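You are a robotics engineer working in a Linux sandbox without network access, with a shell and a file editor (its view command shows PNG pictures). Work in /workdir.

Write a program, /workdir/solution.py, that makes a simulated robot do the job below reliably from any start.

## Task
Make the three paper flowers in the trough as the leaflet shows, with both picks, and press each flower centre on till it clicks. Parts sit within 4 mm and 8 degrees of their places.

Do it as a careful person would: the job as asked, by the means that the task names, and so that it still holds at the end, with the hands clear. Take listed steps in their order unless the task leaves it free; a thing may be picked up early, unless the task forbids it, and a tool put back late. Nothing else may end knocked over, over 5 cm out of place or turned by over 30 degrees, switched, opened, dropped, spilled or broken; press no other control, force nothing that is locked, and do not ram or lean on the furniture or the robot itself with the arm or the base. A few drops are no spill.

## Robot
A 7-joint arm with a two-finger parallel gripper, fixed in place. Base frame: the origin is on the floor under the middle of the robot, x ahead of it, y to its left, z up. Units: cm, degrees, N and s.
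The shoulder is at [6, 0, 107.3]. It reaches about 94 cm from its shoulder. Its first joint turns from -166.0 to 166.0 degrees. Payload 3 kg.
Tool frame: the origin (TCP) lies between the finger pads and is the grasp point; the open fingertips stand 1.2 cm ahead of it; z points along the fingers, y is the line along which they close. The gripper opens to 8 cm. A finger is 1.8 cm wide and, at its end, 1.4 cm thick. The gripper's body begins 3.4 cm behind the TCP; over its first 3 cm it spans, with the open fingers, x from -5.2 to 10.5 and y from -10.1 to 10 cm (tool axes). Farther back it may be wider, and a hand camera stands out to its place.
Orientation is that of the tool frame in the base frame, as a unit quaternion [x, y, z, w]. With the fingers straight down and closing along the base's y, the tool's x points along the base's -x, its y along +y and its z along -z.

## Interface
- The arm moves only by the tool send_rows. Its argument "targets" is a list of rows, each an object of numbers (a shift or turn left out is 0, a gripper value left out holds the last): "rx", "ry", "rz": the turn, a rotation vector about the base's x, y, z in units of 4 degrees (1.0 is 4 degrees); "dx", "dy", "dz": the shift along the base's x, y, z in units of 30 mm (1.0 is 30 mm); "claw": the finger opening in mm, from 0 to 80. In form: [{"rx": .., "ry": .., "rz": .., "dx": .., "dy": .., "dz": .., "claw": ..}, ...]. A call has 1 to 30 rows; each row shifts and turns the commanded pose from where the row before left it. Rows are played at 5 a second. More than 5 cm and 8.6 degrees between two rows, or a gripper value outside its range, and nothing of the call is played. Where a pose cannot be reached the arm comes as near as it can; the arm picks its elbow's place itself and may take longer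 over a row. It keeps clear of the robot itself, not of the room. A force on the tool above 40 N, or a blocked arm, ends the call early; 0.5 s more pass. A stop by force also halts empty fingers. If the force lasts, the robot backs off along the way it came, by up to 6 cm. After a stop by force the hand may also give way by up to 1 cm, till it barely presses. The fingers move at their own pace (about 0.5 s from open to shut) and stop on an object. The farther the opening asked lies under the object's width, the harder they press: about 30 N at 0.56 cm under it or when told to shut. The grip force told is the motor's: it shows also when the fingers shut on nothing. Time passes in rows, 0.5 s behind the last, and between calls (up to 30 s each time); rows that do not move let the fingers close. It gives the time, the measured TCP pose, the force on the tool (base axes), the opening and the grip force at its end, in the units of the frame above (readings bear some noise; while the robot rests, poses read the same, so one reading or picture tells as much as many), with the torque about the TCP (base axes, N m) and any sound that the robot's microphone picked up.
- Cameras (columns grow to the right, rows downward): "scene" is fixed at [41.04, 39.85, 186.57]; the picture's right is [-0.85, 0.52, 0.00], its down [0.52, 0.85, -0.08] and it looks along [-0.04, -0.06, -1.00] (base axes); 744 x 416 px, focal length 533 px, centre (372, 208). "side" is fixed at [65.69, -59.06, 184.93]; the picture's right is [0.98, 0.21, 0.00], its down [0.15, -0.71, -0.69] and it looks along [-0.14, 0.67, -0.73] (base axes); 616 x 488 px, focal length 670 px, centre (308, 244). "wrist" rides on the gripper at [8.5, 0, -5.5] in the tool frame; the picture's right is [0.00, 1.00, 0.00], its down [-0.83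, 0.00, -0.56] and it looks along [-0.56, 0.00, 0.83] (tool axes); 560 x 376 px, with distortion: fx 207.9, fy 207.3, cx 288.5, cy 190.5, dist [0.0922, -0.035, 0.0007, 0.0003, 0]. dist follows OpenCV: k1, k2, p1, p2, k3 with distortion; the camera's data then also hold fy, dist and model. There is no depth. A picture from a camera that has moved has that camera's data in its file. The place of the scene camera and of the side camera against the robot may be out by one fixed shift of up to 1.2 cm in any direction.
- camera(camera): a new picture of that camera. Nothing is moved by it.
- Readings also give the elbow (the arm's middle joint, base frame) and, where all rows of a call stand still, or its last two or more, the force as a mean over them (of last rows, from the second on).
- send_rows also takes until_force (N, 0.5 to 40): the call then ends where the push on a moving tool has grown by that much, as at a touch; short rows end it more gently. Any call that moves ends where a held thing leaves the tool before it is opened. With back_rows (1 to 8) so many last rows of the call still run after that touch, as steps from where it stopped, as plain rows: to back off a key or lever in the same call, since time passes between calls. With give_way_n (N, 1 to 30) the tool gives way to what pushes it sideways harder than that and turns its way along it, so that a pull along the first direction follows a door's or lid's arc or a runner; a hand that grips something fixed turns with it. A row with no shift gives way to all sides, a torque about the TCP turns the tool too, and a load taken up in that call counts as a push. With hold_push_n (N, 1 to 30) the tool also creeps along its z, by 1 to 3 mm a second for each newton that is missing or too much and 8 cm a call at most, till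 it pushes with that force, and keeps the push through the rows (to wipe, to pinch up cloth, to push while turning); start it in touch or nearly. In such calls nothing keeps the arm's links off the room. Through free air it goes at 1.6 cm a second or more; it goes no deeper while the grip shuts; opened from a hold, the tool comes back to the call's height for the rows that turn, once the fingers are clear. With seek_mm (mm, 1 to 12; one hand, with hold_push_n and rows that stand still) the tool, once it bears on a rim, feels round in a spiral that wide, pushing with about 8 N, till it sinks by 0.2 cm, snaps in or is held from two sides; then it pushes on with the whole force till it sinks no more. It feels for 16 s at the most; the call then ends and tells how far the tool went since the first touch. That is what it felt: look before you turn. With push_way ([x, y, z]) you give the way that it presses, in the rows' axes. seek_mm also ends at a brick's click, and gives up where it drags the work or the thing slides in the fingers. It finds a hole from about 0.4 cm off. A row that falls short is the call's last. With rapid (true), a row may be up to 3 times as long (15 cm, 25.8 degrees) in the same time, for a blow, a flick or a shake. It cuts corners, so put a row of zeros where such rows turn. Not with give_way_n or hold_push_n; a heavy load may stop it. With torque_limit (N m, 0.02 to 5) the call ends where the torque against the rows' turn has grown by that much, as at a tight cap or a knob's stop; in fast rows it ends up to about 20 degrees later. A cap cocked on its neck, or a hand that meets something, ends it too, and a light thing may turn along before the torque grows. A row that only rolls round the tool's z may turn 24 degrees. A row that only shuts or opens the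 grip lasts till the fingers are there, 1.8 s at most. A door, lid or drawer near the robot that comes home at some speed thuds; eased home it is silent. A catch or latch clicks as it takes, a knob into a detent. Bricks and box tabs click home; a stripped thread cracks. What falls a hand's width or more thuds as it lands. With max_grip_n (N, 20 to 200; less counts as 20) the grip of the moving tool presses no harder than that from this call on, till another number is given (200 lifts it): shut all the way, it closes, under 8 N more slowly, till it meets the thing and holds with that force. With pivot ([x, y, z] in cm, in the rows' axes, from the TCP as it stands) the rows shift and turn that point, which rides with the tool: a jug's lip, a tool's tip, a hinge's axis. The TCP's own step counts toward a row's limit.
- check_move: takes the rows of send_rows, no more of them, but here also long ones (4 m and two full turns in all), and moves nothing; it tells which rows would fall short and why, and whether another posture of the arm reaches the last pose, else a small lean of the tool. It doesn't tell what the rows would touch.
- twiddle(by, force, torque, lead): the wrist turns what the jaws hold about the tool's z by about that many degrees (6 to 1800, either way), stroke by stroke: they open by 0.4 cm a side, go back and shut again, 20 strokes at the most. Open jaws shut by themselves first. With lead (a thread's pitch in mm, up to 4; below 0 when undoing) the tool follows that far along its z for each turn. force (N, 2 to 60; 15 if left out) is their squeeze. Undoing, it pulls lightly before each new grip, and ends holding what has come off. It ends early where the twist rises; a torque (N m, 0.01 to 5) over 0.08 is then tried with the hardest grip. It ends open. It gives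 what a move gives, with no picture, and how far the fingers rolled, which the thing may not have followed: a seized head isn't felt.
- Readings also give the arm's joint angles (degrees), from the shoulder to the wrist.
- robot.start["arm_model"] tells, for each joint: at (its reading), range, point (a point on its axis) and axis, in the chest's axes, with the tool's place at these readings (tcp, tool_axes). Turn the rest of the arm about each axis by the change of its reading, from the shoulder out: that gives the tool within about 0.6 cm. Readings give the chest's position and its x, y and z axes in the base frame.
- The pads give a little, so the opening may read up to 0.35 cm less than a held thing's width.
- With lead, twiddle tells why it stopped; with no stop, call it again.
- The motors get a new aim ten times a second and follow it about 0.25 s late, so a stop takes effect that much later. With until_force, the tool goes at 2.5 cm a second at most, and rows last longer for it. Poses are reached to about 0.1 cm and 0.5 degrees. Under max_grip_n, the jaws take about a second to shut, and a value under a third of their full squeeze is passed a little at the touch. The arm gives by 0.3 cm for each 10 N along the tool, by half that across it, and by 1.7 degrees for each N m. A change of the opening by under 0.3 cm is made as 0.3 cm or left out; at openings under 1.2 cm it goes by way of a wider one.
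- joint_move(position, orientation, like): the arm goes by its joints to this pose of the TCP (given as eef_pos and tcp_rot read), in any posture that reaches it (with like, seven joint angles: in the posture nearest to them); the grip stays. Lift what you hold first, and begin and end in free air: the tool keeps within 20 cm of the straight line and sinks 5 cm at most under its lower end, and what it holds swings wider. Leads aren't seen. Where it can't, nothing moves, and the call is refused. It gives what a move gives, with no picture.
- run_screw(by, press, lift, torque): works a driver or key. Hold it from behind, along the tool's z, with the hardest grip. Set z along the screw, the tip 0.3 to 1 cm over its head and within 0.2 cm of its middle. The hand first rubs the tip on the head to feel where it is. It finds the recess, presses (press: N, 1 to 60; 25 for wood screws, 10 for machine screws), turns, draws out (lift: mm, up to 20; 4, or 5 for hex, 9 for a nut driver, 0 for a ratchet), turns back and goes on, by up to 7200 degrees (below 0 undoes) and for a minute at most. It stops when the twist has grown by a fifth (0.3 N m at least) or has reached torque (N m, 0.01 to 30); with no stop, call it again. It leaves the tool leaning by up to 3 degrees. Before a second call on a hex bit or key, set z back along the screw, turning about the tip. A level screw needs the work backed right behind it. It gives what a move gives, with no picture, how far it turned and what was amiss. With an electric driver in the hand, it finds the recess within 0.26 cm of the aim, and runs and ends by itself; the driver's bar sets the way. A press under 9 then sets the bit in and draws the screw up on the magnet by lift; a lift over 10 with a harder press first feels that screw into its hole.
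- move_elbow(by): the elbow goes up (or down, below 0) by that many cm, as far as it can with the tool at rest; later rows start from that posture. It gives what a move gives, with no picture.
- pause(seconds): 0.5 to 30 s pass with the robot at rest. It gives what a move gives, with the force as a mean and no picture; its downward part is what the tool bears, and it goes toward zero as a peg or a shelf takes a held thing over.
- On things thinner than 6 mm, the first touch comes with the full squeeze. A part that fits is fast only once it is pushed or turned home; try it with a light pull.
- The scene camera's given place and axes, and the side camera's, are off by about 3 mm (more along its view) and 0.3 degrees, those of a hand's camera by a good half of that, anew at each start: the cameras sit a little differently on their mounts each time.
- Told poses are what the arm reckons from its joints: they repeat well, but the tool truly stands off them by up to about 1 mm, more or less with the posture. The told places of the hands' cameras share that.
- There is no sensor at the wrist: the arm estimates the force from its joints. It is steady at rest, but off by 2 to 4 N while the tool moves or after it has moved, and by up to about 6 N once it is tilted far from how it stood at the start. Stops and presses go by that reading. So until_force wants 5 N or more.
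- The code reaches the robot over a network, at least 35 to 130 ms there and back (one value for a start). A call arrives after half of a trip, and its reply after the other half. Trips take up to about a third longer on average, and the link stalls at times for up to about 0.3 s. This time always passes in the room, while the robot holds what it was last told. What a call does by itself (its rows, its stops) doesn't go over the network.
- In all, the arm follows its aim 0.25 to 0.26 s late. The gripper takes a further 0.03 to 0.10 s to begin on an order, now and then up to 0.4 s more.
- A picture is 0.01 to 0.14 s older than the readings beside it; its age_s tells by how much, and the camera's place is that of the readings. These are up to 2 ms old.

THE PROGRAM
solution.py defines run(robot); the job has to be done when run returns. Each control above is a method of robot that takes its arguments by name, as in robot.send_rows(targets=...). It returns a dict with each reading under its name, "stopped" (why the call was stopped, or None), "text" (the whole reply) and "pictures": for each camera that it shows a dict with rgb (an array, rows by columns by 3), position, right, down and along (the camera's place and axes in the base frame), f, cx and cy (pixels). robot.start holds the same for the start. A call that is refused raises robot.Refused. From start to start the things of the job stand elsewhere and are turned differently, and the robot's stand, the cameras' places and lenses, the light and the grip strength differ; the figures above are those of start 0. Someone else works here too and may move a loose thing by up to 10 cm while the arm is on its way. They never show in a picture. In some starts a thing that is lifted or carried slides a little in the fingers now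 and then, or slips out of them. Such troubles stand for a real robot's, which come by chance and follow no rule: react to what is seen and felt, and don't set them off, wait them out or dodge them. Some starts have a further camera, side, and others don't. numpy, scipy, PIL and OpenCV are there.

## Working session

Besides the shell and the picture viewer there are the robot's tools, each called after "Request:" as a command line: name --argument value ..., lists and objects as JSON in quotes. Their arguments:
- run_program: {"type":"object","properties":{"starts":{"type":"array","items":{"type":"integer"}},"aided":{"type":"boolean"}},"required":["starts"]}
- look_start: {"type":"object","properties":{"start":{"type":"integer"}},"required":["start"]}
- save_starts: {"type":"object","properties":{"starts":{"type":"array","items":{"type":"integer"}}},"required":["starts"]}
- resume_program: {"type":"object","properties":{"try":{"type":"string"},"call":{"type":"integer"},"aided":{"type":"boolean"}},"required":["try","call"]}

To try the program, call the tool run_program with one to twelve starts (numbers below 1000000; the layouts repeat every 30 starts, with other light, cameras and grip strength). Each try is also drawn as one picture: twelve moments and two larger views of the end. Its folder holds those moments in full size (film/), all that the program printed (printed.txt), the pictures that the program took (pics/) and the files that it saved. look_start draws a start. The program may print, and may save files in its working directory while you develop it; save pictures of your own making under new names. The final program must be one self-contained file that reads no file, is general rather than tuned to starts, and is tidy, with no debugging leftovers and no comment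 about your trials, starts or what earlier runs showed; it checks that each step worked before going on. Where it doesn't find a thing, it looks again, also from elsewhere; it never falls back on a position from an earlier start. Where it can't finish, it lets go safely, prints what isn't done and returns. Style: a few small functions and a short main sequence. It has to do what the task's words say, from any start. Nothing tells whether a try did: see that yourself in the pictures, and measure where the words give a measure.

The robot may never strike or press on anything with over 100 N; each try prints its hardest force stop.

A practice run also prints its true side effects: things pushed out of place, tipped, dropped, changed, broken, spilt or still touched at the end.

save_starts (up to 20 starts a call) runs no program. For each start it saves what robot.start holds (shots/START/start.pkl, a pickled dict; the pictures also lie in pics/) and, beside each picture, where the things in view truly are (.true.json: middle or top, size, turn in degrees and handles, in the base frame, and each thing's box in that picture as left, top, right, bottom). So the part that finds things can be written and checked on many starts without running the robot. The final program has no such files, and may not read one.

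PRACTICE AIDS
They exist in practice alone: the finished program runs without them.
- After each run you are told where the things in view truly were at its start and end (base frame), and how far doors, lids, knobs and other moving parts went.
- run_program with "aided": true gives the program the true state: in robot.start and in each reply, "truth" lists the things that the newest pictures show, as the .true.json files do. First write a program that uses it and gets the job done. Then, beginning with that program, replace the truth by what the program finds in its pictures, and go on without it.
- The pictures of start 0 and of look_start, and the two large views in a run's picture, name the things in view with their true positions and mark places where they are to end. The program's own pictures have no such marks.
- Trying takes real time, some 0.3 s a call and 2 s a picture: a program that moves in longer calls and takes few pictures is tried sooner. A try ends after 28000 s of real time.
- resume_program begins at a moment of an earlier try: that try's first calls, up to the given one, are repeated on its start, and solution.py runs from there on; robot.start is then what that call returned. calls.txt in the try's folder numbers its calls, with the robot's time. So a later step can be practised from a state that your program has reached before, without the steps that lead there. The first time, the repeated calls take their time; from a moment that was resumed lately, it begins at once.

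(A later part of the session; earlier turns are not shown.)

```bash
cd /workdir && cat src/a_geometry.py src/b_things.py
```

```text
"""Makes the three paper flowers and sets both picks, as the leaflet shows.

Every thing has a small model of convex pieces. Its pose is found by fitting the model's outline to
the wrist camera's pictures: on the table, in the hand and in its place. Units are cm and degrees.
"""
import contextlib
import copy
import itertools

import cv2
import numpy as np
from numpy.linalg import inv, norm
from scipy.spatial.transform import Rotation

TABLE, TRAY_FLOOR, PEG_TOP, OVER_ALL = 75.0, 75.5, 76.3, 90.5
SHOULDER = np.array([6.0, 0.0, 107.3])


class Trouble(Exception):
    """A step did not work out."""


# ---------------------------------------------------------------- poses (4 x 4 matrices)

def shift(x=0.0, y=0.0, z=0.0):
    pose = np.eye(4)
    pose[:3, 3] = x, y, z
    return pose


def turn(x=0.0, y=0.0, z=0.0):
    pose = np.eye(4)
    pose[:3, :3] = Rotation.from_rotvec([x, y, z], degrees=True).as_matrix()
    return pose


def turn_of(pose):
    return Rotation.from_matrix(pose[:3, :3]).as_rotvec(degrees=True)


def carry(pose, points):
    return np.asarray(points) @ pose[:3, :3].T + pose[:3, 3]


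def placed_at(pose, position):
    return shift(*(position - pose[:3, 3])) @ pose


def bearing(vector):
    return np.degrees(np.arctan2(vector[1], vector[0]))


def tilt_of(pose):
    return np.degrees(np.arccos(np.clip(pose[2, 2], -1, 1)))


def level(pose):
    return shift(*pose[:3, 3]) @ turn(z=bearing(pose[:3, 0]))


def hand_at(position, heading, lean=0.0):
    """Fingers down, the camera looking along the heading, the fingers tipped that way by lean."""
    return shift(*position) @ turn(z=heading) @ turn(y=180 - lean)


# ---------------------------------------------------------------- shapes (lists of convex pieces)

def box(xs, ys, zs):
    return np.array([(x, y, z) for x in xs for y in ys for z in zs], float)


def lathe(*profile):
    a = np.linspace(0, 2 * np.pi, 24, endpoint=False)
    return np.vstack([np.c_[r * np.cos(a), r * np.sin(a), np.full(len(a), z)] for r, z in profile])


def spun(piece, count):
    return [carry(turn(z=360 * k / count), piece) for k in range(count)]


def bounds(pieces):
    return np.array([box(*zip(piece.min(0), piece.max(0))) for piece in pieces])


def pick_shape(*lobes):
    heads = [np.array([(x, y, z) for x, z in lobe for y in (-0.15, 0.15)]) for lobe in lobes]
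    return [box((-0.4, 0.4), (-0.15, 0.15), (0, 4))] + [piece for head in heads for piece in spun(head, 2)]


def stem_shape(length):
    return [lathe((0.3, 0), (0.45, 0.15), (0.45, 4)), lathe((0.35, 4), (0.35, length - 2.4)),
            lathe((0.24, length - 2.4), (0.24, length - 0.18), (0.12, length))]


def leaf_shape():
    rib = (0.6, 0.2, 0.33), (1.07, 0.7, 0.46), (1.85, 0.75, 0.68), (2.83, 0, 0.95)
    blade = np.vstack([box((x,), (-y, y), (z - 0.1, z)) for x, y, z in rib])
    return [lathe((0.7, 0), (0.7, 0.9))] + spun(blade, 2)


def ring_shape(petals, radius, height, tip_length, half_width):
    a = np.linspace(-np.pi / 2, np.pi / 2, 11)
    x, y = np.r_[radius - tip_length * (1 - np.cos(a)), 0.5, 0.5], np.r_[half_width * np.sin(a), -0.3, 0.3]
    z = 0.1 + (height - 0.1) * ((np.hypot(x, y) - 0.5) / (radius - 0.5)) ** 1.4
    return [lathe((0.6, 0), (0.6, 0.8))] + spun(np.r_[np.c_[x, y, z], np.c_[x, y, z - 0.06]], petals)


def hand_shape(gap):
    """Both fingers, the hand's body, the camera with its stalk, and the wrist, in the tool frame."""
    y = gap / 2
    tip = box((-0.92, 0.92), (y, y + 1.4), (-0.7, 1.15))
    link = np.r_[box((-0.92, 0.92), (y + 0.8, y + 1.9), (-0.5,)), box((-1.2, 1.2), (y + 0.8, y + 2.9), (-3.4,))]
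    return spun(tip, 2) + spun(link, 2) + [
        box((-2.3, 2.3), (-10.2, 10.2), (-3.4, -5)), box((-3.3, 3.3), (-10.2, 10.2), (-5, -12)),
        box((-5.3, 0), (-4.5, 4.5), (-3.6, -12)), box((7.2, 11.6), (-2.3, 2.3), (-4.6, -9.5)),
        box((0, 11), (-2, 2), (-6.2, -12)), box((-6.5, 6.5), (-6.5, 6.5), (-11, -30))]


TABLE_TOP, FLOOR = box((-300, 300), (-300, 300), (0, TABLE)), box((-12.8, 12.8), (-14.8, 14.8), (0, 0.5))
PEGS = np.array([box((-0.55, 0.55), (-0.55, 0.55), (0.5, 2)) + (x, y, 0) for x in (-8.5, 0, 8.5) for y in (-8.5, 0, 8.5)])

# Hue with its tolerance, and the ranges of saturation and brightness, with the table taken as white.
COLOURS = {
    'red': (0, 9, .4, .8, .35, 1.15), 'teal': (186, 12, .3, .75, .3, 1.15), 'green': (100, 9, .28, .65, .3, 1.1),
    'light green': (84, 9, .3, .65, .5, 1.25), 'dark green': (135, 16, .22, .65, .15, .65),
    'light brown': (22, 7, .3, .62, .35, .9), 'pink': (331, 14, .18, .55, .55, 1.35),
    'yellow': (50, 7, .36, .8, .5, 1.35), 'blue': (211, 8, .3, .65, .5, 1.4), 'white': (230, 999, 0, .06, .8, 1.4),
    'orange': (28, 7, .5, .85, .5, 1.3), 'purple': (265, 10, .3, .65, .3, 1.15), 'brown': (15, 8, .24, .55, .15, .68),
    'cream': (50, 14, .07, .24, .36, 1.35), 'clay': (18, 6, .27, .62, .55, 1.2), 'soil': (40, 7, .11, .26, .6, 1.1),
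    'dark': (0, 999, 0, 1, 0, .5), 'wood': (36, 6, .26, .55, .45, 1.1), 'slate': (223, 18, .11, .28, .4, .95),
    'grey': (0, 999, 0, .07, .38, 1.4), 'print': (0, 999, .24, .8, .4, 1.1)}


# How a lying part may be taken: the places along it, the hand's turns and rolls, the fingertips' depth under its axis.
WHEN_LYING = {'pick': ((5.05,), (0, 180), (0,), 0.22), 'stem': ((5.2, 6.5, 8.2, 1.5), (0, 180), (0, 4, -4), 0.38),
              'centre': ((0.7,), range(0, 360, 30), (0,), 0.6)}


class Thing:
    """Something on the table. Its pose is kept relative to its host, once it sits in or on one."""

    def __init__(self, name, colours, pieces, turns, solid=None, marks=None):
        self.name, self.colours, self.pieces, self.turns, self.marks = name, colours, pieces, turns, marks
        self.solid, self.edge = bounds(solid or pieces), colours
        corners = np.vstack(pieces)
        self.middle, self.size = (corners.min(0) + corners.max(0)) / 2, np.ptp(corners, axis=0)
        self.host = self.local = self.home = self.last_place = None

    @property
    def pose(self):
        return self.host.pose @ self.local if self.host else self.local

    def put(self, pose, host=None):
        self.host, self.local = host, inv(host.pose) @ pose if host else pose
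        if pose is not None:
            self.last_place = pose[:3, 3]

    def holds(self, point):
        """Tells whether the point is over it."""
        return (abs(carry(inv(self.pose), point) - self.middle) < self.size / 2)[:2].all()

    def tints(self):
        """Copies of it in its main colour and in all its colours. The first stands out better on the pale table."""
        return [Thing(self.name, self.colours[:count], self.pieces, self.turns) for count in {1, len(self.colours)}]

    def spins(self):
        """The turns about its axis that leave it looking the same (a round thing has turns = 0)."""
        return [turn(z=angle) for angle in np.arange(0, 360, 360 / (self.turns or 24))]


class Part(Thing):
    """A piece of the kit: where it goes (seat, in its base's frame) and how the jaws take it."""

    def __init__(self, kind, colour, pieces, turns, base, seat, depth, grip_height, width, grip_turn=0):
        super().__init__(f'{colour} {kind}', [colour], pieces, turns)
        self.kind, self.base, self.seat, self.depth = kind, base, seat, depth
        self.grip, self.width = shift(z=grip_height) @ turn(z=grip_turn), width
        self.angle, self.offset, self.taken, self.misses = 0.0, 0.0, False, 0
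        self.offsets = itertools.cycle((0.12, -0.12, 0, 0.22, -0.22))
        if colour == 'cream':
            self.colours += ['white']

    def rests(self):
        """The ways it can rest on the table: a list of standing poses and, if it can topple, one of lying poses."""
        groups = [[turn(z=angle) for angle in range(0, 360 // (self.turns or 360), 12)]]
        if self.kind in WHEN_LYING:
            groups.append([shift(z=self.size[1] / 2) @ turn(z=angle) @ turn(x=90) for angle in range(0, 360, 12)])
        return [[shift(z=TABLE + 0.25) @ rest for rest in group] for group in groups]

    def grasps(self):
        """Poses of the hand on the part, in groups that hold it alike, each group with a cost."""
        pose = self.pose
        if tilt_of(pose) > 50 and self.kind in WHEN_LYING:
            places, sides, rolls, depth = WHEN_LYING[self.kind]
            for roll, place, side, lean in itertools.product(rolls, places, sides, (-43, -35, 22, 12, 0)):
                corner = carry(pose, (0, 0, place)) - (0, 0, depth - 0.03 * abs(roll))
                hand = hand_at(corner, bearing(pose[:3, 2]) + side, lean) @ turn(roll)
                cost = 0.4 * places.index(place) + abs(roll) / 4 + 6 * (side % 90 > 0)
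                yield cost, [hand @ shift(-0.92 * np.sign(lean), 0, -1.15)]
            return
        leans, offsets = (0, 7, -7, 14, -14, 21, -21, 28, -32), [(0, 0, 0)]
        if self.kind == 'stem':
            leans += (35,)
        if self.kind in ('leaves', 'ring'):
            offsets += [(0, 0, 0.38)] + [(0, y, 0.38) for y in (0.5, -0.5) if self.kind == 'leaves']
        if self.kind == 'centre':
            leans, offsets = leans + (-43,), [(0, y, z) for z in (0, 0.35) for y in (0, 0.35, -0.35)]
        for lean, offset, side in itertools.product(leans, offsets, (90, -90)):
            grip = self.grip @ hand_at(offset, side, lean)
            yield 2 * norm(offset), [pose @ spin @ grip for spin in self.spins()]


def make_trough():
    holes = [lathe((0.44, 4.47)) + (x, 0.6, 0) for x in (-7.5, 0, 7.5)]
    slots = [box((x - 0.47, x + 0.47), (-2.16, -1.84), (4.47,)) for x in (-3.75, 3.75)]
    body = box((-11.62, 11.62), (-3.94, 3.94), (0, 4.83))
    trough = Thing('trough', ['clay', 'soil'], [body], 1, marks=holes + slots)
    trough.edge = ['clay']
    return trough


def make_tray():
    rims = spun(box((12.8, 13.5), (-15.5, 15.5), (0, 1)), 2) + spun(box((-13.5, 13.5), (14.8, 15.5), (0, 1)), 2)
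    return Thing('tray', ['slate'], [box((-13.4, 13.4), (-15.4, 15.4), (0, 1))], 2, solid=rims)


def make_racks():
    """The two racks, in their tray's frame, and the places where a stem or a pick can stand in them."""
    racks = Thing('racks', ['wood'], [box((-7.5, 11.5), (-10.5, -7.5), (0.5, 2.5)),
                                      box((-4.25, 8.75), (-1.3, 1.3), (0.5, 1.9))], 1)
    racks.places = {'stem': [shift(x, -9, 0.5) for x in (-4.5, 2, 8.5)], 'pick': [shift(x, 0, 0.5) for x in (-1.5, 6)]}
    return racks


def make_leaflet():
    """It is found by its large coloured panel. Its y axis runs up the sheet."""
    panel, sheet = box((0.8, 19), (2.2, 8.4), (0,)), box((-21, 21), (0, 31), (-4, 0))
    return Thing('leaflet', ['print'], [panel], 1, solid=[sheet])


def make_parts(trough):
    """The leaflet's steps, in its order."""
    heart = pick_shape([(0, 3.4), (.45, 3.74), (.99, 4.27), (1.28, 4.94), (1.09, 5.53), (.52, 5.72), (0, 5.22)])
    butterfly = pick_shape([(0, 4), (.91, 4.49), (1.4, 5.17), (1.13, 5.72), (.57, 5.56), (0, 4.9)],
                           [(0, 3.7), (.86, 3.43), (1.19, 3.75), (.91, 4.49), (0, 4.5)])
    parts = [Part('pick', 'red', heart, 2, trough, shift(-3.75, -2, 2.1), 2.5, 5.5, 2.6),
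             Part('pick', 'teal', butterfly, 2, trough, shift(3.75, -2, 2.1), 2.5, 5.5, 2.8)]
    stems = [Part('stem', colour, stem_shape(length), 0, trough, shift(x, 0.6, 2.1), 2.5, length - 2.4, 0.7)
             for colour, x, length in (('light green', -7.5, 8.8), ('dark green', 0, 11.8), ('light brown', 7.5, 10.3))]
    parts += sorted(stems, key=lambda stem: -stem.size[2])
    parts += [Part('leaves', 'green', leaf_shape(), 2, stem, shift(z=4) @ turn(z=20), stem.size[2] - 4, 1.2, 1.4, 90)
              for stem in stems]
    large = ('pink', 6, 5.6, .85, 1.18), ('yellow', 10, 5.6, .81, .69), ('blue', 5, 5.42, .82, 1.31)
    small = ('white', 6, 4, .54, .79), ('orange', 8, 4, .57, .62), ('purple', 5, 3.87, .57, .89)
    for rings, radius, height, depth in (large, 2.8, 1.16, 2.4), (small, 2, 1.05, 1.6):
        for stem, (colour, petals, width, *outline) in zip(stems, rings):
            ring = Part('ring', colour, ring_shape(petals, radius, height, *outline), petals, stem,
                        shift(z=stem.size[2] - depth), depth, 1.3, width)
            ring.grip = shift(x=(radius - width / 2) * (petals % 2)) @ ring.grip
            parts.append(ring)
    dome = [lathe((0.8, 0), (0.8, 1.25), (0.72, 1.41), (0.4, 1.53), (0, 1.6))]
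    return parts + [Part('centre', colour, dome, 0, stem, shift(z=stem.size[2] - 0.8), 0.8, 1.5, 1.6)
                    for stem, colour in zip(stems, ('yellow', 'brown', 'cream'))]
```

```bash
cd /workdir && cat src/c_vision.py src/d_arm.py
```

```text
# ---------------------------------------------------------------- seeing

MOUNT = shift(8.5, 0, -5.47) @ turn(y=-34) @ turn(z=90)
FLAT = (1, 1, 0.05, 0.1, 0.1, 15)
CLOSE = (5, 3, 2, 1.5)


def sample(image, uv):
    uv = np.float32(uv)
    return cv2.remap(np.float32(image), uv[..., 0], uv[..., 1], cv2.INTER_LINEAR, borderMode=cv2.BORDER_REPLICATE)


def grown(mask, pixels):
    return cv2.dilate(np.uint8(mask), cv2.getStructuringElement(cv2.MORPH_ELLIPSE, (2 * pixels + 1,) * 2)) > 0


def filled(polygons, size):
    mask = np.zeros(size, np.uint8)
    for uv in polygons:
        cv2.fillConvexPoly(mask, np.int32(cv2.convexHull(np.float32(uv)) * 16), 1, shift=4)
    return mask > 0


def white_of(pixels, earlier):
    """The colour of the table, which is the brightest of the greys. It is kept near what earlier pictures gave."""
    usual = np.median(earlier, axis=0) if earlier else np.ones(3)
    greyness = (pixels / usual).min(1) / (pixels / usual).max(1)
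    greys = pixels[(greyness > (0.91 if earlier else 0.78)) | (pixels.min(1) > 235)]
    if len(greys) < 100:
        return usual
    white = np.median(greys[greys[:, 1] >= np.percentile(greys[:, 1], 55)], axis=0) / usual
    return usual * np.clip(white / white[1], 0.97, 1.03) * max(white[1], 0.85) if earlier else white


class View:
    """A wrist picture, straightened and colour-balanced, with the poses of the camera and the tool."""

    def __init__(self, picture, gap, mount_error, whites=()):
        told = shift(*picture['position'])
        told[:3, :3] = np.transpose([picture['right'], picture['down'], picture['along']])
        self.tool = told @ inv(MOUNT)
        self.camera = self.tool @ shift(*mount_error) @ MOUNT
        self.lens = np.array([[picture['f'], 0, picture['cx']], [0, picture['fy'], picture['cy']], [0, 0, 1]])
        self.size = picture['rgb'].shape[:2]
        maps = cv2.initUndistortRectifyMap(self.lens, np.array(picture['dist']), None, self.lens, self.size[::-1], 5)
        rgb = cv2.remap(np.float32(picture['rgb']), *maps, cv2.INTER_CUBIC).clip(1)
        self.hidden = grown(rgb.max(2) <= 1, 3) | grown(self.silhouette(hand_shape(gap)[:5], self.tool), 2)
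        self.hidden[[0, -1]] = self.hidden[:, [0, -1]] = True
        self.white = white_of(rgb[~self.hidden], whites)
        self.rgb = np.float32(rgb / self.white)
        self.hsv = cv2.cvtColor(cv2.GaussianBlur(self.rgb, (0, 0), 0.7), cv2.COLOR_RGB2HSV)
        self.likenesses = {}

    def from_tool(self):
        """The same picture, for measuring in the tool frame. In the hand's shadow white looks grey."""
        view = copy.copy(self)
        view.camera, view.likenesses = inv(self.tool) @ self.camera, {'white': self.likeness(['grey'])}
        return view

    def hiding(self, mask):
        view = copy.copy(self)
        view.hidden = self.hidden | grown(mask, 2)
        return view

    def project(self, points):
        p = carry(inv(self.camera), points)
        return (p[..., :2] / np.maximum(p[..., 2:], 1)) @ self.lens[:2, :2] + self.lens[:2, 2]

    def at_height(self, uv, z):
        ray = self.camera[:3, :3] @ inv(self.lens) @ [*uv, 1]
        return self.camera[:3, 3] + ray * (z - self.camera[2, 3]) / min(ray[2], -0.05)

    def scale(self, point):
        """Pixels for each cm at that point."""
        return self.lens[0, 0] / max(carry(inv(self.camera), point)[2], 4)

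    def silhouette(self, pieces, pose):
        return filled([self.project(carry(pose, piece)) for piece in pieces], self.size)

    def likeness(self, colours):
        """How well each pixel matches one of these colours, from 0 to 1."""
        for colour in set(colours) - set(self.likenesses):
            hue, tolerance, s0, s1, v0, v1 = COLOURS[colour]
            h, s, v = cv2.split(self.hsv)
            off = [((h - hue + 180) % 360 - 180) / tolerance, (s - s.clip(s0, s1)) / (0.012 + 0.16 * s0),
                   (v - v.clip(v0, v1)) / 0.1]
            self.likenesses[colour] = np.exp(-np.square(off).sum(0) / 2)
        return np.max([self.likenesses[colour] for colour in colours], axis=0)


def outline(view, pieces, pose, above):
    """Points along the visible outline, in the base frame, with their outward normals in the picture."""
    points, normals = [], []
    for piece in pieces:
        corners = carry(pose, piece)
        uv = view.project(corners)
        a = cv2.convexHull(np.float32(uv), returnPoints=False)[:, 0]
        b = np.roll(a, -1)
        length = norm(uv[b] - uv[a], axis=1) + 1e-9
        steps = np.interp(np.arange(0, length.sum(), 2), np.r_[0, length.cumsum()], np.arange(len(a) + 1))
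        k = steps.astype(int) % len(a)
        points.append(corners[a[k]] + (steps % 1)[:, None] * (corners[b[k]] - corners[a[k]]))
        normals.append((uv[b] - uv[a])[k, ::-1] * [1, -1] / length[k, None])
    points, normals = np.vstack(points), np.vstack(normals)
    uv = view.project(points)[None]
    covered = sample(view.silhouette(pieces, pose), uv + 2 * normals)[0] + 9 * sample(view.hidden, uv)[0]
    free = (covered < 0.5) & (carry(inv(pose), points)[:, 2] > above)
    return points[free], normals[free]


def find_edges(view, colours, uv, normals, reach):
    """How far along each normal the thing's colour ends, in pixels, and how clear that edge is."""
    t = np.arange(-reach - 2.5, reach + 2.6, 0.5)
    at = uv[:, None] + normals[:, None] * t[:, None]
    aside = 0.8 * normals[:, None, ::-1] * [1, -1]
    rgb = sum(sample(view.rgb, at + k * aside) for k in (-1, 0, 1)) / 3
    step = norm(rgb[:, 4:] - rgb[:, :-4], axis=2)[:, 2:-2]
    like = sample(view.likeness(colours), at)
    worth = (step * like[:, :-8] * (1 - 0.7 * like[:, 8:]))[:, 1:-1] * (1 - 0.5 * (t[5:-5] / reach) ** 2)
    worth *= (step[:, 1:-1] >= step[:, :-2]) & (step[:, 1:-1] >= step[:, 2:])
    i, k = np.arange(len(uv)), worth.argmax(1)
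    a, b, c = step[i, k], step[i, k + 1], step[i, k + 2]
    return t[5:-5][k] + np.clip((c - a) / (8 * b - 4 * a - 4 * c + 1e-9), -0.5, 0.5), np.minimum(worth[i, k] / 0.05, 1)


def fit(thing, pose, views, spread, frame=None, above=-9, reaches=(8, 5, 3, 2, 1.5)):
    """Moves the pose till its outline lies on the edges seen; gives it and the share of the outline that does.

    spread is how far the pose may be off along and about the axes of frame. What lies lower on the thing
    than above is not used. A seventh unknown takes up how much blur widens the outline.
    """
    frame = shift(*pose[:3, 3]) if frame is None else frame
    stiffness = np.diag(1 / np.r_[spread[:3], np.radians(spread[3:]), 0.25] ** 2)
    layers = [(thing.pieces, thing.edge)] + ([(thing.marks, ['dark'])] if thing.marks else [])
    change, moved = np.zeros(7), pose
    for reach in reaches:
        slopes, misses, clear = [np.zeros((0, 7))], [[]], [[]]
        for view, (pieces, colours) in itertools.product(views, layers):
            points, normals = outline(view, pieces, moved, above)
            if len(points):
                miss, clearness = find_edges(view, colours, view.project(points), normals, reach)
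                p = carry(inv(view.camera), points)
                pull = np.c_[normals, -(normals * p[:, :2]).sum(1) / p[:, 2]] * view.lens[0, 0] / p[:, 2:]
                pull = pull @ view.camera[:3, :3].T @ frame[:3, :3]
                slopes.append(np.c_[pull, np.cross(carry(inv(frame), points) - change[:3], pull), np.ones(len(p))])
                misses.append(miss - change[6])
                clear.append(clearness)
        slopes, misses, clear = map(np.concatenate, (slopes, misses, clear))
        step = np.zeros(7)
        for softness in reach, reach / 2, reach / 3:
            weighted = slopes.T * clear / (1 + ((misses - slopes @ step) / softness) ** 2) ** 2
            step = np.linalg.solve(weighted @ slopes + stiffness, weighted @ misses - stiffness @ change)
        change += step
        moved = frame @ shift(*change[:3]) @ turn(*np.degrees(change[3:6])) @ inv(frame) @ pose
    return moved, np.sum(clear * (abs(misses - slopes @ step) < 1)) / max(len(clear), 10)


def best_fit(thing, poses, views, spread, enough=0.8, favour=0.0, **options):
    """The fit from the first of these poses, unless that is not good enough and another is better by favour."""
    first = fit(thing, poses[0], views, spread, **options)
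    others = [fit(thing, pose, views, spread, **options) for pose in poses[1:] if first[1] < enough]
    return max([first] + [other for other in others if other[1] > first[1] + favour], key=lambda result: result[1])


def fit_resting(thing, pose, views, spread, reaches=(8, 5, 3, 2), **options):
    """A fit for a thing whose height is known about as well as pictures tell it: each of the two counts half."""
    known = fit(thing, pose, views, (*spread[:2], 0.002, *spread[3:]), reaches=reaches, **options)[0]
    free, share = fit(thing, known, views, spread, reaches=(2, 1.5, 1.5), **options)
    return placed_at(free, (known + free)[:3, 3] / 2), share


def seen_share(view, thing, pose, above=-9):
    return fit(thing, pose, [view], (0.05,) * 6, above=above, reaches=(2, 1.5))[1]


def slide(view, thing, pose, radius, ignore=False):
    """Shifts the pose sideways to where its silhouette best covers the thing's colour; gives a score too."""
    middle = carry(pose, thing.middle)
    polygons = [view.project(carry(pose, piece)) for piece in thing.pieces]
    band, reach = int(np.clip(0.6 * view.scale(middle), 3, 8)), int(radius * view.scale(middle)) + 1
    corner = np.floor(np.vstack(polygons).min(0)) - band - 1
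    size = np.int32(np.vstack(polygons).max(0) - corner) + band + 2
    if size.max() > 900:
        return 0.0, pose
    inside = filled([uv - corner for uv in polygons], size[::-1])
    around = grown(inside, band) & ~grown(inside, 1)
    like = np.float32(np.where(view.hidden | ignore, 0.2, view.likeness(thing.colours)))
    window = cv2.warpAffine(like, np.c_[np.eye(2), reach - corner], size + 2 * reach, borderValue=0.2)
    scores = cv2.matchTemplate(window, np.float32(inside / max(inside.sum(), 1) - around / around.sum()), cv2.TM_CCORR)
    _, score, _, best = cv2.minMaxLoc(scores)
    return score, shift(*(view.at_height(view.project(middle) + best - reach, middle[2]) - middle)) @ pose


def merit(view, thing, pose, share, ignore=False):
    """How well the thing matches at this pose, by its edges, its colour and its dark marks: 0 to 1."""
    score = share * slide(view, thing, pose, 0, ignore)[0]
    if thing.marks:
        spots = view.project(carry(pose, [mark.mean(0) for mark in thing.marks]))
        score *= np.clip(1.4 - 1.2 * sample(view.hsv[..., 2], spots[None]).mean(), 0.1, 1)
    return score


def find(view, thing, rests, near, radius, spread, ignore=False):
    """The best match within radius of near, for the thing resting in one of these ways: (merit, pose)."""
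    height = np.mean([carry(rest, thing.middle)[2] for rest in rests])
    blur = max(np.sort(thing.size)[1] * view.scale([*near[:2], height]) / 3, 1.5)
    like = np.float32(view.likeness(thing.colours) * ~(view.hidden | ignore))
    blobs = cv2.GaussianBlur(like, (0, 0), blur) - 0.7 * cv2.GaussianBlur(like, (0, 0), 2.5 * blur)
    peaks = np.argwhere((blobs == cv2.dilate(blobs, np.ones((int(3 * blur),) * 2))) & (blobs > 0.03))
    spots = [view.at_height((u, v), height) for v, u in sorted(peaks, key=lambda peak: -blobs[tuple(peak)])]
    matches = []
    for spot in [spot for spot in spots if norm(spot[:2] - near[:2]) < radius][:8]:
        for reach in thing.size.max() / 2, thing.size.max() / 5:
            poses = [shift(*(spot - carry(rest, thing.middle))[:2]) @ rest for rest in rests]
            tries = sorted((slide(view, thing, pose, reach, ignore) for pose in poses), key=lambda t: -t[0])
            spot = carry(tries[0][1], thing.middle)
        matches += tries[:2]
    results = [(0.0, None)]
    for _, pose in sorted(matches, key=lambda match: -match[0])[:6]:
        pose, share = fit(thing, pose, [view], spread)
        results.append((merit(view, thing, pose, share, ignore), pose))
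    return max(results, key=lambda result: result[0])


def locate(part, views, near, radius):
    """The best match for a part that may stand or lie at any height, from two pictures: (merit, pose)."""
    tilt, results = 1 if part.kind == 'centre' else 10, [(0.0, None)]
    for view, rests, thing in itertools.product(views, part.rests(), part.tints()):
        pose = find(view, thing, rests, near, radius, FLAT)[1]
        if pose is not None:
            middle = carry(pose, part.middle)
            poses = [shift(*(view.at_height(view.project(middle), middle[2] + z) - middle)) @ pose
                     for z in np.arange(0, 5, 0.8)]
            pose, share = best_fit(part, poses, views, (1, 1, 1, tilt, tilt, 15), frame=shift(*middle))
            if carry(pose, np.vstack(part.pieces))[:, 2].min() > TABLE - 0.6 and norm(middle - SHOULDER) < 100:
                results.append((np.mean([merit(other, thing, pose, share) for other in views]), pose))
    return max(results, key=lambda result: result[0])


def find_trays(view):
    """The poses of the trays, each begun from the rectangle round a large slate-coloured patch."""
    mask = cv2.morphologyEx(np.uint8((view.likeness(['slate']) > 0.4) & ~view.hidden), cv2.MORPH_OPEN, np.ones((3, 3)))
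    borders = cv2.findContours(mask, cv2.RETR_EXTERNAL, cv2.CHAIN_APPROX_SIMPLE)[0]
    boxes = [cv2.minAreaRect(np.float32([view.at_height(uv, TABLE + 0.9)[:2] for uv in border[:, 0]]))
             for border in borders if cv2.contourArea(border) > 900]
    tray, poses = make_tray(), []
    for middle, _, angle in [rectangle for rectangle in boxes if 18 < min(rectangle[1]) and max(rectangle[1]) < 36]:
        starts = [shift(*middle, TABLE) @ turn(z=angle + spin) @ shift(x, y)
                  for x, y in ((0, 0), (0, 2), (0, -2), (2, 0), (-2, 0)) for spin in (0, 90)]
        pose, share = best_fit(tray, starts, [view], FLAT)
        note('tray', share, pose)
        poses += [level(pose)] * int(share > 0.55)
    return poses


def mount_error(view, gap):
    """How far the camera sits off its told place, from where it sees the dark fingertips."""
    tips = Thing('fingertips', ['dark'], spun(box((-0.96, 0.96), (gap / 2, gap / 2 + 0.88), (-0.46, 0.9)), 2), 2)
    view.hidden = view.silhouette([box((-0.9, 0.9), (-gap / 2 - 0.1, gap / 2 + 0.1), (-0.4, 0.85))], view.tool)
    pose, share = fit(tips, view.tool, [view], (0.3,) * 3 + (0.01,) * 3, view.tool, reaches=(10, 7, 5, 3, 2, 1.5))
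    return -(inv(view.tool) @ pose)[:3, 3], share


# ---------------------------------------------------------------- moving

def raised(pose, height):
    return shift(z=height) @ pose


def heading_of(pose):
    """Where the hand's camera looks, unwrapped into the range that the wrist can turn through."""
    away = bearing(pose[:3, 3] - SHOULDER)
    return away + (bearing(pose[:3, 1]) - 90 - away + 140) % 360 - 140


def path(start, end, step=3.0):
    """Poses that ease from start to end, rolling the way that the wrist allows."""
    swing, way = heading_of(end) - heading_of(start), end[:3, 3] - start[:3, 3]
    rest = turn_of(end @ inv(start @ turn(z=-swing)))
    count = int(max(norm(way) / step, (abs(swing) + norm(rest)) / 5)) + 1
    return [placed_at(turn(*(t * rest)) @ start @ turn(z=-t * swing), start[:3, 3] + t * way)
            for t in (1 - np.cos(np.linspace(0, np.pi, count + 1)[1:])) / 2]


def strain(pose):
    """How awkward the arm finds a pose, by its stretch, its wrist's twist and the lean. Under 1.3 is easy."""
    away, along = pose[:3, 3] - SHOULDER, pose[:3, 2]
    outward = away * [1, 1, 0] - along * (away[:2] @ along[:2])
    stretch = norm(away - 20.7 * along - 8.8 * outward / norm(outward))
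    lean = 180 - tilt_of(pose)
    twist = abs(heading_of(pose) - bearing(away) - 40) + min(lean, 25)
    return twist / 200 + 0.06 * max(twist - 110, 0) + max(stretch - 68, 0) ** 2 + 0.04 * lean


def clearance(boxes, others):
    """The least gap between two sets of boxes, each given by its eight corners (below 0 where they overlap)."""
    def gaps(first, second):
        axes = first[:, [4, 2, 1]] - first[:, :1]
        axes /= norm(axes, axis=2, keepdims=True)
        own, other = np.einsum('iak,ick->iac', axes, first), np.einsum('iak,jck->ijac', axes, second)
        return np.maximum(other.min(3) - own.max(2)[:, None], own.min(2)[:, None] - other.max(3)).max(2)
    return np.maximum(gaps(boxes, others), gaps(others, boxes).T).min()


class Arm:
    """Moves the robot. aim is the pose last commanded, pose the one measured."""

    def __init__(self, robot):
        self.robot, self.mount_error, self.whites = robot, np.zeros(3), []
        self.clicked = self.stuck = False
        self.take(robot.start, True)

    def take(self, reply, stopped):
        self.reply, self.gap = reply, reply['finger_gap']
        self.pose = shift(*reply['eef_pos'])
        self.pose[:3, :3] = Rotation.from_quat(reply['tcp_rot']).as_matrix()
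        if stopped:
            self.aim = self.pose

    def rows_to(self, poses):
        """Rows through these poses, rounded as the robot rounds them, and the pose at which they end."""
        rows, aim = [], self.aim
        for pose in poses:
            step, swing = (pose - aim)[:3, 3].round(2), turn_of(pose @ inv(aim)).round(1)
            rows.append(dict(zip(('dx', 'dy', 'dz', 'rx', 'ry', 'rz'), np.r_[step / 3, swing / 4].tolist())))
            aim = placed_at(turn(*swing) @ aim, aim[:3, 3] + step)
        return rows, aim

    def reaches(self, pose):
        """Tells whether the arm can come down to this pose from above. The robot is asked where in doubt."""
        over = raised(pose, max(OVER_ALL + 4 - pose[2, 3], 0))
        if max(strain(pose), strain(over)) < 1.3:
            return True
        poses = path(self.aim, over)
        rows = self.rows_to(poses[::len(poses) // 20 + 1] + [over, pose, raised(pose, -0.5)])[0]
        return 'would fall short' not in self.robot.check_move(targets=rows)

    def play(self, poses, gap=None, **options):
        """Sends rows through these poses; tells whether all were played."""
        for first in range(0, len(poses), 30):
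            rows, self.aim = self.rows_to(poses[first:first + 30])
            if gap is not None:
                rows[0]['claw'] = float(np.clip(10 * gap, 0, 80))
            reply = self.robot.send_rows(targets=rows, **options)
            self.take(reply, reply['stopped'])
            self.clicked |= 'snap' in reply['text'] or 'click' in reply['text']
            note('rows', self, len(rows), gap, options)
            if reply['stopped']:
                return False
        return True

    def go(self, pose, gap=None, step=3.0, **options):
        """Moves through free air."""
        for _ in range(4):
            played = self.play(path(self.aim, pose, step), gap, **options)
            if played and norm((self.pose - pose)[:3, 3]) < 0.6:
                return
            if not played and 'left the tool' not in self.reply['stopped']:
                raise Trouble('the hand met something')
            self.aim = self.pose
        self.stuck = True
        raise Trouble('a pose is out of reach')

    def settle(self, pose):
        """Spirals in on a nearby pose, which frees the joints' friction and lands closer than a straight move."""
        spiral = [shift(*(0.025 * k * np.array([np.cos(2.1 * k), np.sin(2.1 * k)]))) @ pose for k in range(8, -1, -1)]
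        for _ in range(3):
            if self.play(path(self.aim, pose)[:-1] + spiral) and norm((self.pose - pose)[:3, 3]) < 0.1:
                break
            self.aim = self.pose

    def jaws(self, gap, force=20):
        self.play([self.aim], gap, max_grip_n=force)

    def swing_to(self, pose):
        away = bearing(pose[:3, 3] - SHOULDER)
        self.take(self.robot.joint_move(position=pose[:3, 3].tolist(), like=[away, -30, 0, 140, 0, 65, away],
                                        orientation=Rotation.from_matrix(pose[:3, :3]).as_quat().tolist()), True)

    def look(self):
        view = View(self.robot.camera(camera='wrist')['pictures']['wrist'], self.gap, self.mount_error, self.whites)
        self.whites.append(view.white)
        return view
```

```bash
cd /workdir && sed -n 1,400p src/e_job.py
```

```text
# ---------------------------------------------------------------- the job

def vantage(point, height, swing=0.0):
    """An upright hand at this height, with the point in the clear part of the camera's picture."""
    heading = bearing(point[:3] - SHOULDER) + swing
    position = carry(shift(*point[:2]) @ turn(z=heading), [8.5 - 0.45 * (height + 5.5 - TABLE), 0, height])
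    out = position[:2] - SHOULDER[:2]
    height = max(height, min(norm(out) + 7, 100))
    reach = np.clip(norm(out), 32, 75 - 0.45 * max(height - 100, 0))
    return hand_at([*(SHOULDER[:2] + out * reach / norm(out)), height], heading)


def has_slipped(before, after):
    """Tells whether two poses of a part in the hand differ by more than a measurement does."""
    return norm((after - before)[:3, 3]) > 0.2 or norm(turn_of(after @ inv(before))) > 6


class Job:
    """What is known about the table, and the steps that change it."""

    def __init__(self, robot):
        self.robot, self.arm = robot, Arm(robot)
        self.trough, self.leaflet, self.racks = make_trough(), make_leaflet(), make_racks()
        self.rack_tray, self.peg_tray = make_tray(), make_tray()
        self.parts = make_parts(self.trough)
        self.done = []
        self.held = self.hold = self.first_hold = self.origin = None

    # ---- keeping clear

    def obstacles(self, near, without=()):
        things = [self.trough, self.leaflet, self.racks, self.rack_tray, self.peg_tray] + self.parts
        boxes = [carry(thing.pose, thing.solid) for thing in things if thing.local is not None and thing not in without]
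        pegs = carry(self.peg_tray.pose, PEGS[:0 if self.peg_tray in without else None])
        for part in self.parts:
            if part in without and part.local is not None:
                pegs = pegs[norm(pegs.mean(1) - part.pose[:3, 3], axis=1) > 0.7]
        boxes = np.vstack(boxes + [pegs, [TABLE_TOP - (0, 0, 0.9)]])
        return boxes[norm(near[:2].clip(boxes.min(1)[:, :2], boxes.max(1)[:, :2]) - near[:2], axis=1) < 25]

    def floors(self):
        """The table and the trays' floors, which the fingertips may come close to."""
        return np.array([TABLE_TOP] + [carry(tray.pose, FLOOR) for tray in (self.rack_tray, self.peg_tray)])

    def is_free(self, poses, margin):
        """Tells whether the open hand, with what it holds, keeps that far from everything in these poses."""
        body = bounds(hand_shape(8))
        body = np.r_[body, carry(self.hold, self.held.solid)] if self.held else body
        return all(clearance(carry(pose, body), np.r_[self.obstacles(pose[:3, 3]), self.floors()]) > margin
                   for pose in poses)

    def travel(self, pose, gap=None):
        """Goes up, across above everything, and down to the pose."""
        arm = self.arm
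        hang = 1.2 if self.held is None else max(self.hold[2, 3], 1.2)
        if norm((pose - arm.aim)[:2, 3]) + norm(turn_of(pose @ inv(arm.aim))) / 5 > 0.5:
            for height in OVER_ALL + hang + np.arange(0, 16, 3):
                start, end = (raised(stop, max(height - stop[2, 3], 0)) for stop in (arm.aim, pose))
                if self.is_free(path(start, end), 0.8):
                    break
            if start[2, 3] > arm.aim[2, 3] + 0.2:
                arm.go(start)
            arm.go(end, gap)
        if not np.allclose(arm.aim, pose, atol=0.01):
            arm.go(pose, gap)

    def unwind(self):
        """Over many moves the upper arm may roll toward its joints' ends. This turns it back, high over the table."""
        over = vantage(self.trough.pose[:3, 3], 115)
        with contextlib.suppress(Trouble):
            self.travel(over)
        with contextlib.suppress(self.robot.Refused):
            self.arm.swing_to(over)
        note('UNWOUND', self.arm.reply['joint angles'])

    def keep_low(self, goal):
        """Carries a part toward the goal without rising, as far as the way is free. So it has less far to fall."""
        start = end = self.arm.aim
        for pose in path(start, raised(goal, (start - goal)[2, 3]), 2):
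            if strain(pose) > strain(start) + 1 or not self.is_free([raised(pose, z) for z in (0, 4, 8)], 1):
                break
            end = pose
        if norm((end - start)[:3, 3]) > 2:
            self.arm.go(end)

    def beside(self, hand):
        """A pose to one side of this one, as low as is safe: a picture from each of the two tells depth."""
        for height, y in itertools.product(range(0, 16, 2), (7, -7, 4, -4)):
            pose, over = raised(hand @ shift(y=y), height), raised(hand, height)
            if self.is_free(path(pose, over) + [pose, raised(pose, 4)], 1) and self.arm.reaches(pose):
                break
        return pose, over

    def easiest(self, hands, gap, without, limit=12.0, slack=0.0, load=(), move=None):
        """Of these poses of the hand, the one that is easiest to reach from above: (cost, pose)."""
        best, body = (limit, None), np.array([*bounds(hand_shape(gap)), *load])
        for cost, hand in sorted(((max(strain(h), strain(raised(h, 15))), h) for h in hands), key=lambda c: c[0]):
            if cost < best[0]:
                stops = [hand] if move is None else [hand, move @ hand]
                swept = np.vstack([carry(raised(stop, z), body) for stop in stops for z in (slack, 2, 4, 7)])
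                room = clearance(swept, self.obstacles(hand[:3, 3], without))
                cost += max(1.2 - room, 0) + 40 * max(0.2 - room, 0)
                if cost < best[0] and min(room, clearance(swept, self.floors())) > 0.05 and self.arm.reaches(hand):
                    best = cost, hand
        return best if best[1] is not None else (np.inf, None)

    def plan_release(self, part, hold, slack=0.0):
        """The hand's pose for letting the part go. Leaves and rings may slide the last of the way down the stem."""
        if tilt_of(hold) < (155 if part.kind == 'centre' else 120):
            return np.inf, None
        seat, plans = level(part.base.pose @ part.seat), []
        drops = {'leaves': np.arange(max(part.depth - 3.1 - hold[2, 3], 0), part.depth - 1.3, 0.7),
                 'ring': (0.1, 0.55, 0.8)}
        for k, drop in enumerate(drops.get(part.kind, [0])):
            hands = [raised(seat, drop) @ spin @ inv(hold) for spin in part.spins()]
            cost, hand = self.easiest(hands, part.width + 0.8, (part, part.base.host and part.base),
                                      slack=slack * (part.kind != 'ring'))
            plans.append((cost + 0.5 * k, hand))
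        return min(plans, key=lambda plan: plan[0])

    def plan_set_down(self, part, hold):
        """The hand's pose for putting a part on a free spot of the racks' tray, from where it is easy to take.

        A stem or a pick is laid so that a leaning hand can take it. The others are set as upright as can be.
        """
        def error(lean):
            tilt = tilt_of(hand_at((0, 0, 0), 0, lean) @ hold)
            return abs(tilt - 90) if laid else max(tilt - 10, 0)

        laid = part.base is self.trough
        lean = min(range(-43, 23), key=lambda lean: error(lean) + 0.1 * abs(lean))
        corners = np.vstack([*carry(hold, np.vstack(part.pieces)), hand_shape(0)[0]])
        height = 0.7 - carry(hand_at((0, 0, 0), 0, lean), corners)[:, 2].min()
        spots = carry(self.racks.pose, [(x, y, height) for x in (-6, 0, 6) for y in (5, 10)])
        hands = [hand_at(spot, heading, lean) for spot in spots for heading in range(0, 360, 24)]
        if laid:
            hands = [hand for hand in hands if strain(hand_at(hand[:3, 3], bearing((hand @ hold)[:3, 2]), -43)) < 3]
        cost, hand = self.easiest(hands, part.width + 0.8, (part,), load=carry(hold, part.solid))
        return cost + 10 + 0.2 * min(max(error(lean) - 10, 0), 30), hand

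    def plan_grasp(self, part):
        """The hand's pose in the part's frame with which both taking and placing it are easiest: (cost, pose)."""
        best, slack = (35.0, None), 0.5 * (tilt_of(part.pose) > 50)
        for extra, hands in part.grasps():
            cost, hand = self.easiest(hands, part.width + 0.8, (part,), min(best[0] - extra - 0.3, 16), slack)
            if hand is not None:
                placing = self.plan_release(part, inv(hand) @ part.pose)[0]
                if placing == np.inf and part.kind in WHEN_LYING:
                    placing = self.plan_set_down(part, inv(hand) @ part.pose)[0]
                best = min(best, (extra + cost + placing, hand), key=lambda plan: plan[0])
        note('plan', part, best)
        return (np.inf, None) if best[1] is None else (best[0], inv(part.pose) @ best[1])

    # ---- finding things

    def look_at(self, point, height, swing=0.0):
        if abs(self.arm.reply['joint angles'][2]) > 65 and not self.held:
            self.unwind()
        poses = [vantage(point, z, swing) for z in range(height, 126, 2)]
        free = (pose for pose in poses if self.is_free([pose, raised(pose, 4), raised(pose, 8)], 1))
        self.travel(next(free, poses[-1]), None if self.held else 8)
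        return self.arm.look()

    def mask(self, view, things):
        """The pixels that these things cover, as far as it is known where they are."""
        covered = [view.silhouette(thing.solid, thing.pose) for thing in things if thing.local is not None]
        return grown(np.any(covered + [view.hidden], axis=0), 1)

    def read_table(self, view):
        """Finds both trays and the trough in one picture; tells whether all are there."""
        trays = sorted(find_trays(view), key=lambda pose: -max(self.rack_match(view, pose)[0], 0))
        if len(trays) != 2:
            return False
        for tray, pose in zip((self.rack_tray, self.peg_tray), trays):
            tray.put(pose)
            tray.home = pose[:3, 3]
        middle, trays = (trays[0] + trays[1])[:3, 3] / 2, [(self.rack_tray.pieces, pose) for pose in trays]
        ignore = np.any([view.silhouette(*tray) for tray in trays], axis=0)
        rests = [shift(z=TABLE) @ turn(z=angle) for angle in range(0, 360, 15)]
        score, pose = find(view, self.trough, rests, middle, 25, FLAT, ignore)
        if score < 0.12:
            return False
        self.trough.put(pose)
        note('table', self, view)
        return True

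    def rack_match(self, view, tray):
        return max((slide(view, self.racks, tray @ turn(z=angle), 1) for angle in (0, 180)), key=lambda match: match[0])

    def survey(self):
        """Looks over the table, which lies under the scene camera, from high up."""
        scene = self.robot.start['pictures']['scene']
        middle = np.array(scene['position']) + np.multiply(scene['along'], scene['position'][2] - TABLE)
        for reach, swing, height in (38, 0, 113), (38, 0, 122), (48, 0, 120), (40, 15, 120), (40, -15, 120):
            heading = bearing(middle - SHOULDER) + swing
            pose = hand_at(carry(shift(*SHOULDER[:2]) @ turn(z=heading), (reach, 0, height)), heading)
            self.arm.swing_to(pose)
            self.arm.go(pose, 8)
            error, share = mount_error(self.arm.look(), self.arm.gap)
            self.arm.mount_error += error * (share > 0.5)
            if self.read_table(self.arm.look()):
                self.find_leaflet()
                return self.find_trough()
        raise Trouble('the trays and the trough were not all found')

    def find_leaflet(self):
        """It stands behind the trays, and the hand has to keep clear of it."""
        middle = (self.rack_tray.pose + self.peg_tray.pose)[:3, 3] / 2
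        away = bearing(middle - SHOULDER)
        point = middle + carry(turn(z=away), (20, 0, 0))
        rests = [shift(z=TABLE) @ turn(z=away - angle) @ turn(x=59.3) for angle in range(50, 131, 8)]
        for height, swing in (104, 0), (106, -30), (106, 30), (112, 0):
            view = self.look_at(point, height, swing)
            ignore = self.mask(view, [self.trough, self.racks])
            score, pose = find(view, self.leaflet, rests, point, 30, FLAT, ignore)
            note('leaflet', self, view, score, pose)
            if score > 0.45:
                return self.leaflet.put(pose)
        raise Trouble('the leaflet was not found')

    def find_trough(self):
        """Looks at the trough from close by. Once its holes are filled, it is taken to face the same way as before."""
        trough = self.trough
        for height, swing in (97, 0), (104, 0), (100, 35), (100, -35):
            view = self.look_at(trough.pose[:3, 3], height, swing)
            angles = range(-60, 61, 12) if self.done else range(0, 360, 15)
            rests = [placed_at(trough.pose @ turn(z=angle), [0, 0, TABLE]) for angle in angles]
            rough = find(view, trough, rests, trough.pose[:3, 3], 18, FLAT, self.mask(view, [self.leaflet]))[1]
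            fits = [fit(trough, pose @ shift(x) @ turn(z=flip), [view], FLAT) for pose in (trough.pose, rough)
                    for x in (-1, 0, 1) for flip in ((0,) if self.done else (0, 180)) if pose is not None]
            score, pose = max(((merit(view, trough, *result), result[0]) for result in fits), key=lambda m: m[0])
            note('trough', self, view, score, pose)
            if score > 0.25 - 0.008 * len(self.done):
                return trough.put(level(pose))
        raise Trouble('the trough was not found')

    def find_in_racks(self, swing):
        """Sees which picks and stems stand where in the racks."""
        view = self.look_at(self.rack_tray.pose[:3, 3], 101, swing)
        trays = [pose for pose in find_trays(view) if norm((pose - self.rack_tray.pose)[:3, 3]) < 20]
        pose, share = fit(self.racks, self.rack_match(view, (trays + [self.rack_tray.pose])[0])[1], [view], FLAT)
        note('racks', self, view, share, pose)
        if share < 0.5:
            raise Trouble('the racks were not found')
        self.racks.put(level(pose))
        self.rack_tray.put(level(pose))
        for part in self.loose(*self.racks.places):
            matches = [slide(view, part, self.racks.pose @ place, 0.2) for place in self.racks.places[part.kind]]
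            k = np.argmax([score for score, _ in matches])
            note('found', part, view, matches[k][0], matches[k][1])
            part.put(self.racks.pose @ self.racks.places[part.kind][k] if matches[k][0] > 0.12 else None)
        return view

    def find_on_pegs(self, swing):
        """Sees where the leaves and the petal rings are."""
        view = self.look_at(self.peg_tray.pose[:3, 3], 98, swing)
        for pose in find_trays(view):
            if norm((pose - self.peg_tray.pose)[:3, 3]) < 20:
                self.peg_tray.put(pose)
        ignore = ~view.silhouette(self.peg_tray.pieces, raised(self.peg_tray.pose, 0.5))
        ignore = ~grown(~ignore, 4) | self.mask(view, [self.trough] + self.done)
        for part in self.loose('leaves', 'ring'):
            rests = [shift(z=PEG_TOP) @ turn(z=angle) for angle in range(0, 360 // part.turns, 12)]
            score, pose = find(view, part, rests, self.peg_tray.pose[:3, 3], 22, FLAT, ignore)
            note('found', part, view, score, pose)
            on_peg = score > 0.3 and norm(PEGS.mean(1) - carry(inv(self.peg_tray.pose), pose[:3, 3]), axis=1).min() < 1.5
            part.put(level(pose) if on_peg else None)
            ignore |= self.mask(view, [part]) if part.kind == 'leaves' else False

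    def find_astray(self, part, point, masked):
        """Looks for a part that stands or lies free near this point, from above and then from close by."""
        def views_of(place, height):
            views = [self.look_at(place, height, swing) for swing in (-35, 35)]
            return [view.hiding(self.mask(view, masked)) for view in views]

        views = views_of(point, 95)
        for other in [part] if part.kind in ('leaves', 'ring') else {part, *self.loose('centre')}:
            score, pose = locate(other, views, point, 22)
            note('found', other, views[0], score, pose)
            if score > (0.1 if other is part else 0.3):
                other.put(pose)
        if part.local is not None:
            middle = carry(part.pose, part.middle)
            views = views_of(middle, 83)
            rests = sum(part.rests(), []) if part.kind == 'centre' else [part.pose @ turn(x) for x in (0, 180)]
            poses = [shift(*(middle - carry(rest, part.middle))) @ rest for rest in rests] + [part.pose]
            tilt, favour, enough = (1, 0.1, 0.63) if part.kind == 'centre' else (10, 0, 0.5)
            pose, share = best_fit(part, poses, views, (0.5, 0.5, 0.5, tilt, tilt, 10), 1, favour, frame=shift(*middle))
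            note('close', part, views[-1], share, pose)
            part.put(None)
            if share > enough and max(merit(view, tint, pose, share) for view in views for tint in part.tints()) > 0.15:
                self.put_loose(part, pose)

    def put_loose(self, part, pose):
        """Takes a measured pose. Nearly upright counts as upright about the grip, and nothing lies under a floor."""
        if tilt_of(pose) < 8:
            pose = placed_at(level(pose), carry(pose, part.grip[:3, 3]) - level(pose)[:3, :3] @ part.grip[:3, 3])
        part.put(raised(pose, max(self.sunk(part, pose), 0)), part.host)

    def sunk(self, part, pose):
        """How far the part's lowest point lies under the table or the tray's floor."""
        points = carry(pose, np.vstack(part.pieces))
        low = points[points[:, 2].argmin()]
        return (TRAY_FLOOR if self.rack_tray.holds(low) or self.peg_tray.holds(low) else TABLE) - low[2]

    def loose(self, *kinds):
        return [part for part in self.parts if part.kind in (kinds or [part.kind]) and part not in self.done]

    def search(self, part, at_home):
        """Looks for the part where the kit keeps it; failing that, all over the table and in its place."""
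        start = self.rack_tray.pose[:3, 3] if part.last_place is None else part.last_place
        for swing in 0, 35:
            part.put(None)
            self.find_on_pegs(swing) if part.kind in ('leaves', 'ring') else self.find_in_racks(swing)
            if part.kind == 'centre' or not at_home:
                break
            if part.local is not None:
                return
        part.put(None)
        racks, trough, pegs = (thing.pose[:3, 3] for thing in (self.racks, self.trough, self.peg_tray))
        points = [(racks + trough) / 2, trough, (pegs + trough) / 2, pegs]
        points += list(carry(self.racks.pose, [(x, y, 0) for x in (-11, 11) for y in (-15, 9)]))
        masked = [self.leaflet] + self.done + [twin for twin in self.parts if twin.name == part.name and twin is not part]
        for more in [self.trough, self.racks], []:
            for point in sorted([start] + points, key=lambda point: norm(point - start)):
                self.find_astray(part, point, masked + more)
                if part.local is not None:
                    return
            if part.taken:
                part.put(part.base.pose @ part.seat, part.base)
                if self.measure(part) < np.inf:
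                    return
                part.put(None)
        raise Trouble(f'the {part.name} was not found')

    # ---- taking and placing

    def grip(self, part, grasp):
        """Looks at the part from the side and from just above, goes down to it and closes the jaws."""
        arm, views, lying = self.arm, [], tilt_of(part.pose) > 50
        hand, above = raised(part.pose @ grasp, 4), -9 if lying else {'pick': 2.5, 'stem': 5.2}.get(part.kind, -9)
        aside, over = self.beside(hand)
        self.travel(aside, part.width + 0.8 + 1.5 * (part.kind in ('stem', 'leaves')))
        for stops in (), (over, hand):
            for stop in stops:
                arm.go(stop)
            views.append(arm.look())
            pose, share = fit_resting(part, part.pose, views, (0.4, 0.4, 0.2 if stops else 0.01, 1, 1, 5), above=above)
            note('close', part, views[-1], share, pose)
            if share < 0.35 or seen_share(views[-1], part, pose, above) < 0.25:
                raise Trouble(f'the {part.name} is no longer where it was')
            self.put_loose(part, pose)
        hand = part.pose @ grasp
        arm.go(raised(hand, 2), part.width + 0.8)
        arm.go(raised(hand, 0.5 * lying), step=1, until_force=12)
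        arm.settle(raised(hand, 0.5 * lying))
        if lying:
            arm.play(path(arm.aim, hand, 0.08), until_force=5)
        self.close_on(part)

    def close_on(self, part):
        """A hard grip would crack a ring, so the jaws close a little farther each time, until its petals are felt."""
        arm, gap = self.arm, part.width - 0.02
        if part.kind != 'ring':
            return arm.jaws(part.width - 1.2, 30 if part.kind == 'centre' else 20)
        for k in range(22):
            arm.jaws(gap)
            force = arm.reply['gripper_force']
            arm.jaws(max(arm.gap, gap - 0.18))
            if force + arm.reply['gripper_force'] > 1.4 - 10 * min(part.width - arm.gap, 0.06):
                return
            gap = np.clip(arm.gap - 0.02, gap - 0.03, gap - 0.005)
            arm.jaws(part.width + 0.5 + 0.11 * (k % 4))
        raise Trouble(f'the {part.name} was not felt')

    def draw_tray(self, part, limit):
        """Draws the part's tray a little from its place, by the rim, if that brings the grasp's cost under limit."""
        tray = min(self.rack_tray, self.peg_tray, key=lambda tray: norm((tray.pose - part.pose)[:3, 3]))
        arm, start = self.arm, tray.pose
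        riders = {thing: thing.pose for thing in [tray, self.racks] + self.loose() if thing.local is not None
                  and not thing.host and tray.holds(thing.pose[:3, 3])}
        hands = [start @ spin @ hand_at((x, 15.2, 1.75), heading)
                 for spin in tray.spins() for x in (0, -7, 7) for heading in (0, 180)]
        hand = self.easiest(hands, 2.2, [tray])[1]
        for angle in (180, 140, -140, 90, -90) if hand is not None else ():
            place = tray.home + carry(turn(z=bearing(tray.home - SHOULDER) + angle), (3.8, 0, 0))
            move = shift(*(place - start[:3, 3])[:2])
            for thing, pose in riders.items():
                thing.put(move @ pose)
            room = clearance(carry(raised(tray.pose, 0.5), tray.solid), self.obstacles(place, riders))
            note('draw', angle, round(room, 1))
            if room > 0.3 and self.easiest([move @ hand], 2.2, riders)[0] < 12 and self.plan_grasp(part)[0] < limit:
                self.travel(raised(hand, 1), 2.2)
                arm.play(path(arm.aim, raised(hand, -0.3), 0.1), until_force=5)
                arm.play([raised(arm.aim, 0.1)])
                arm.jaws(0)
                arm.go(move @ arm.aim, step=0.4)
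                arm.jaws(2.2)
                arm.go(raised(arm.aim, 4), step=1)
                return True
```

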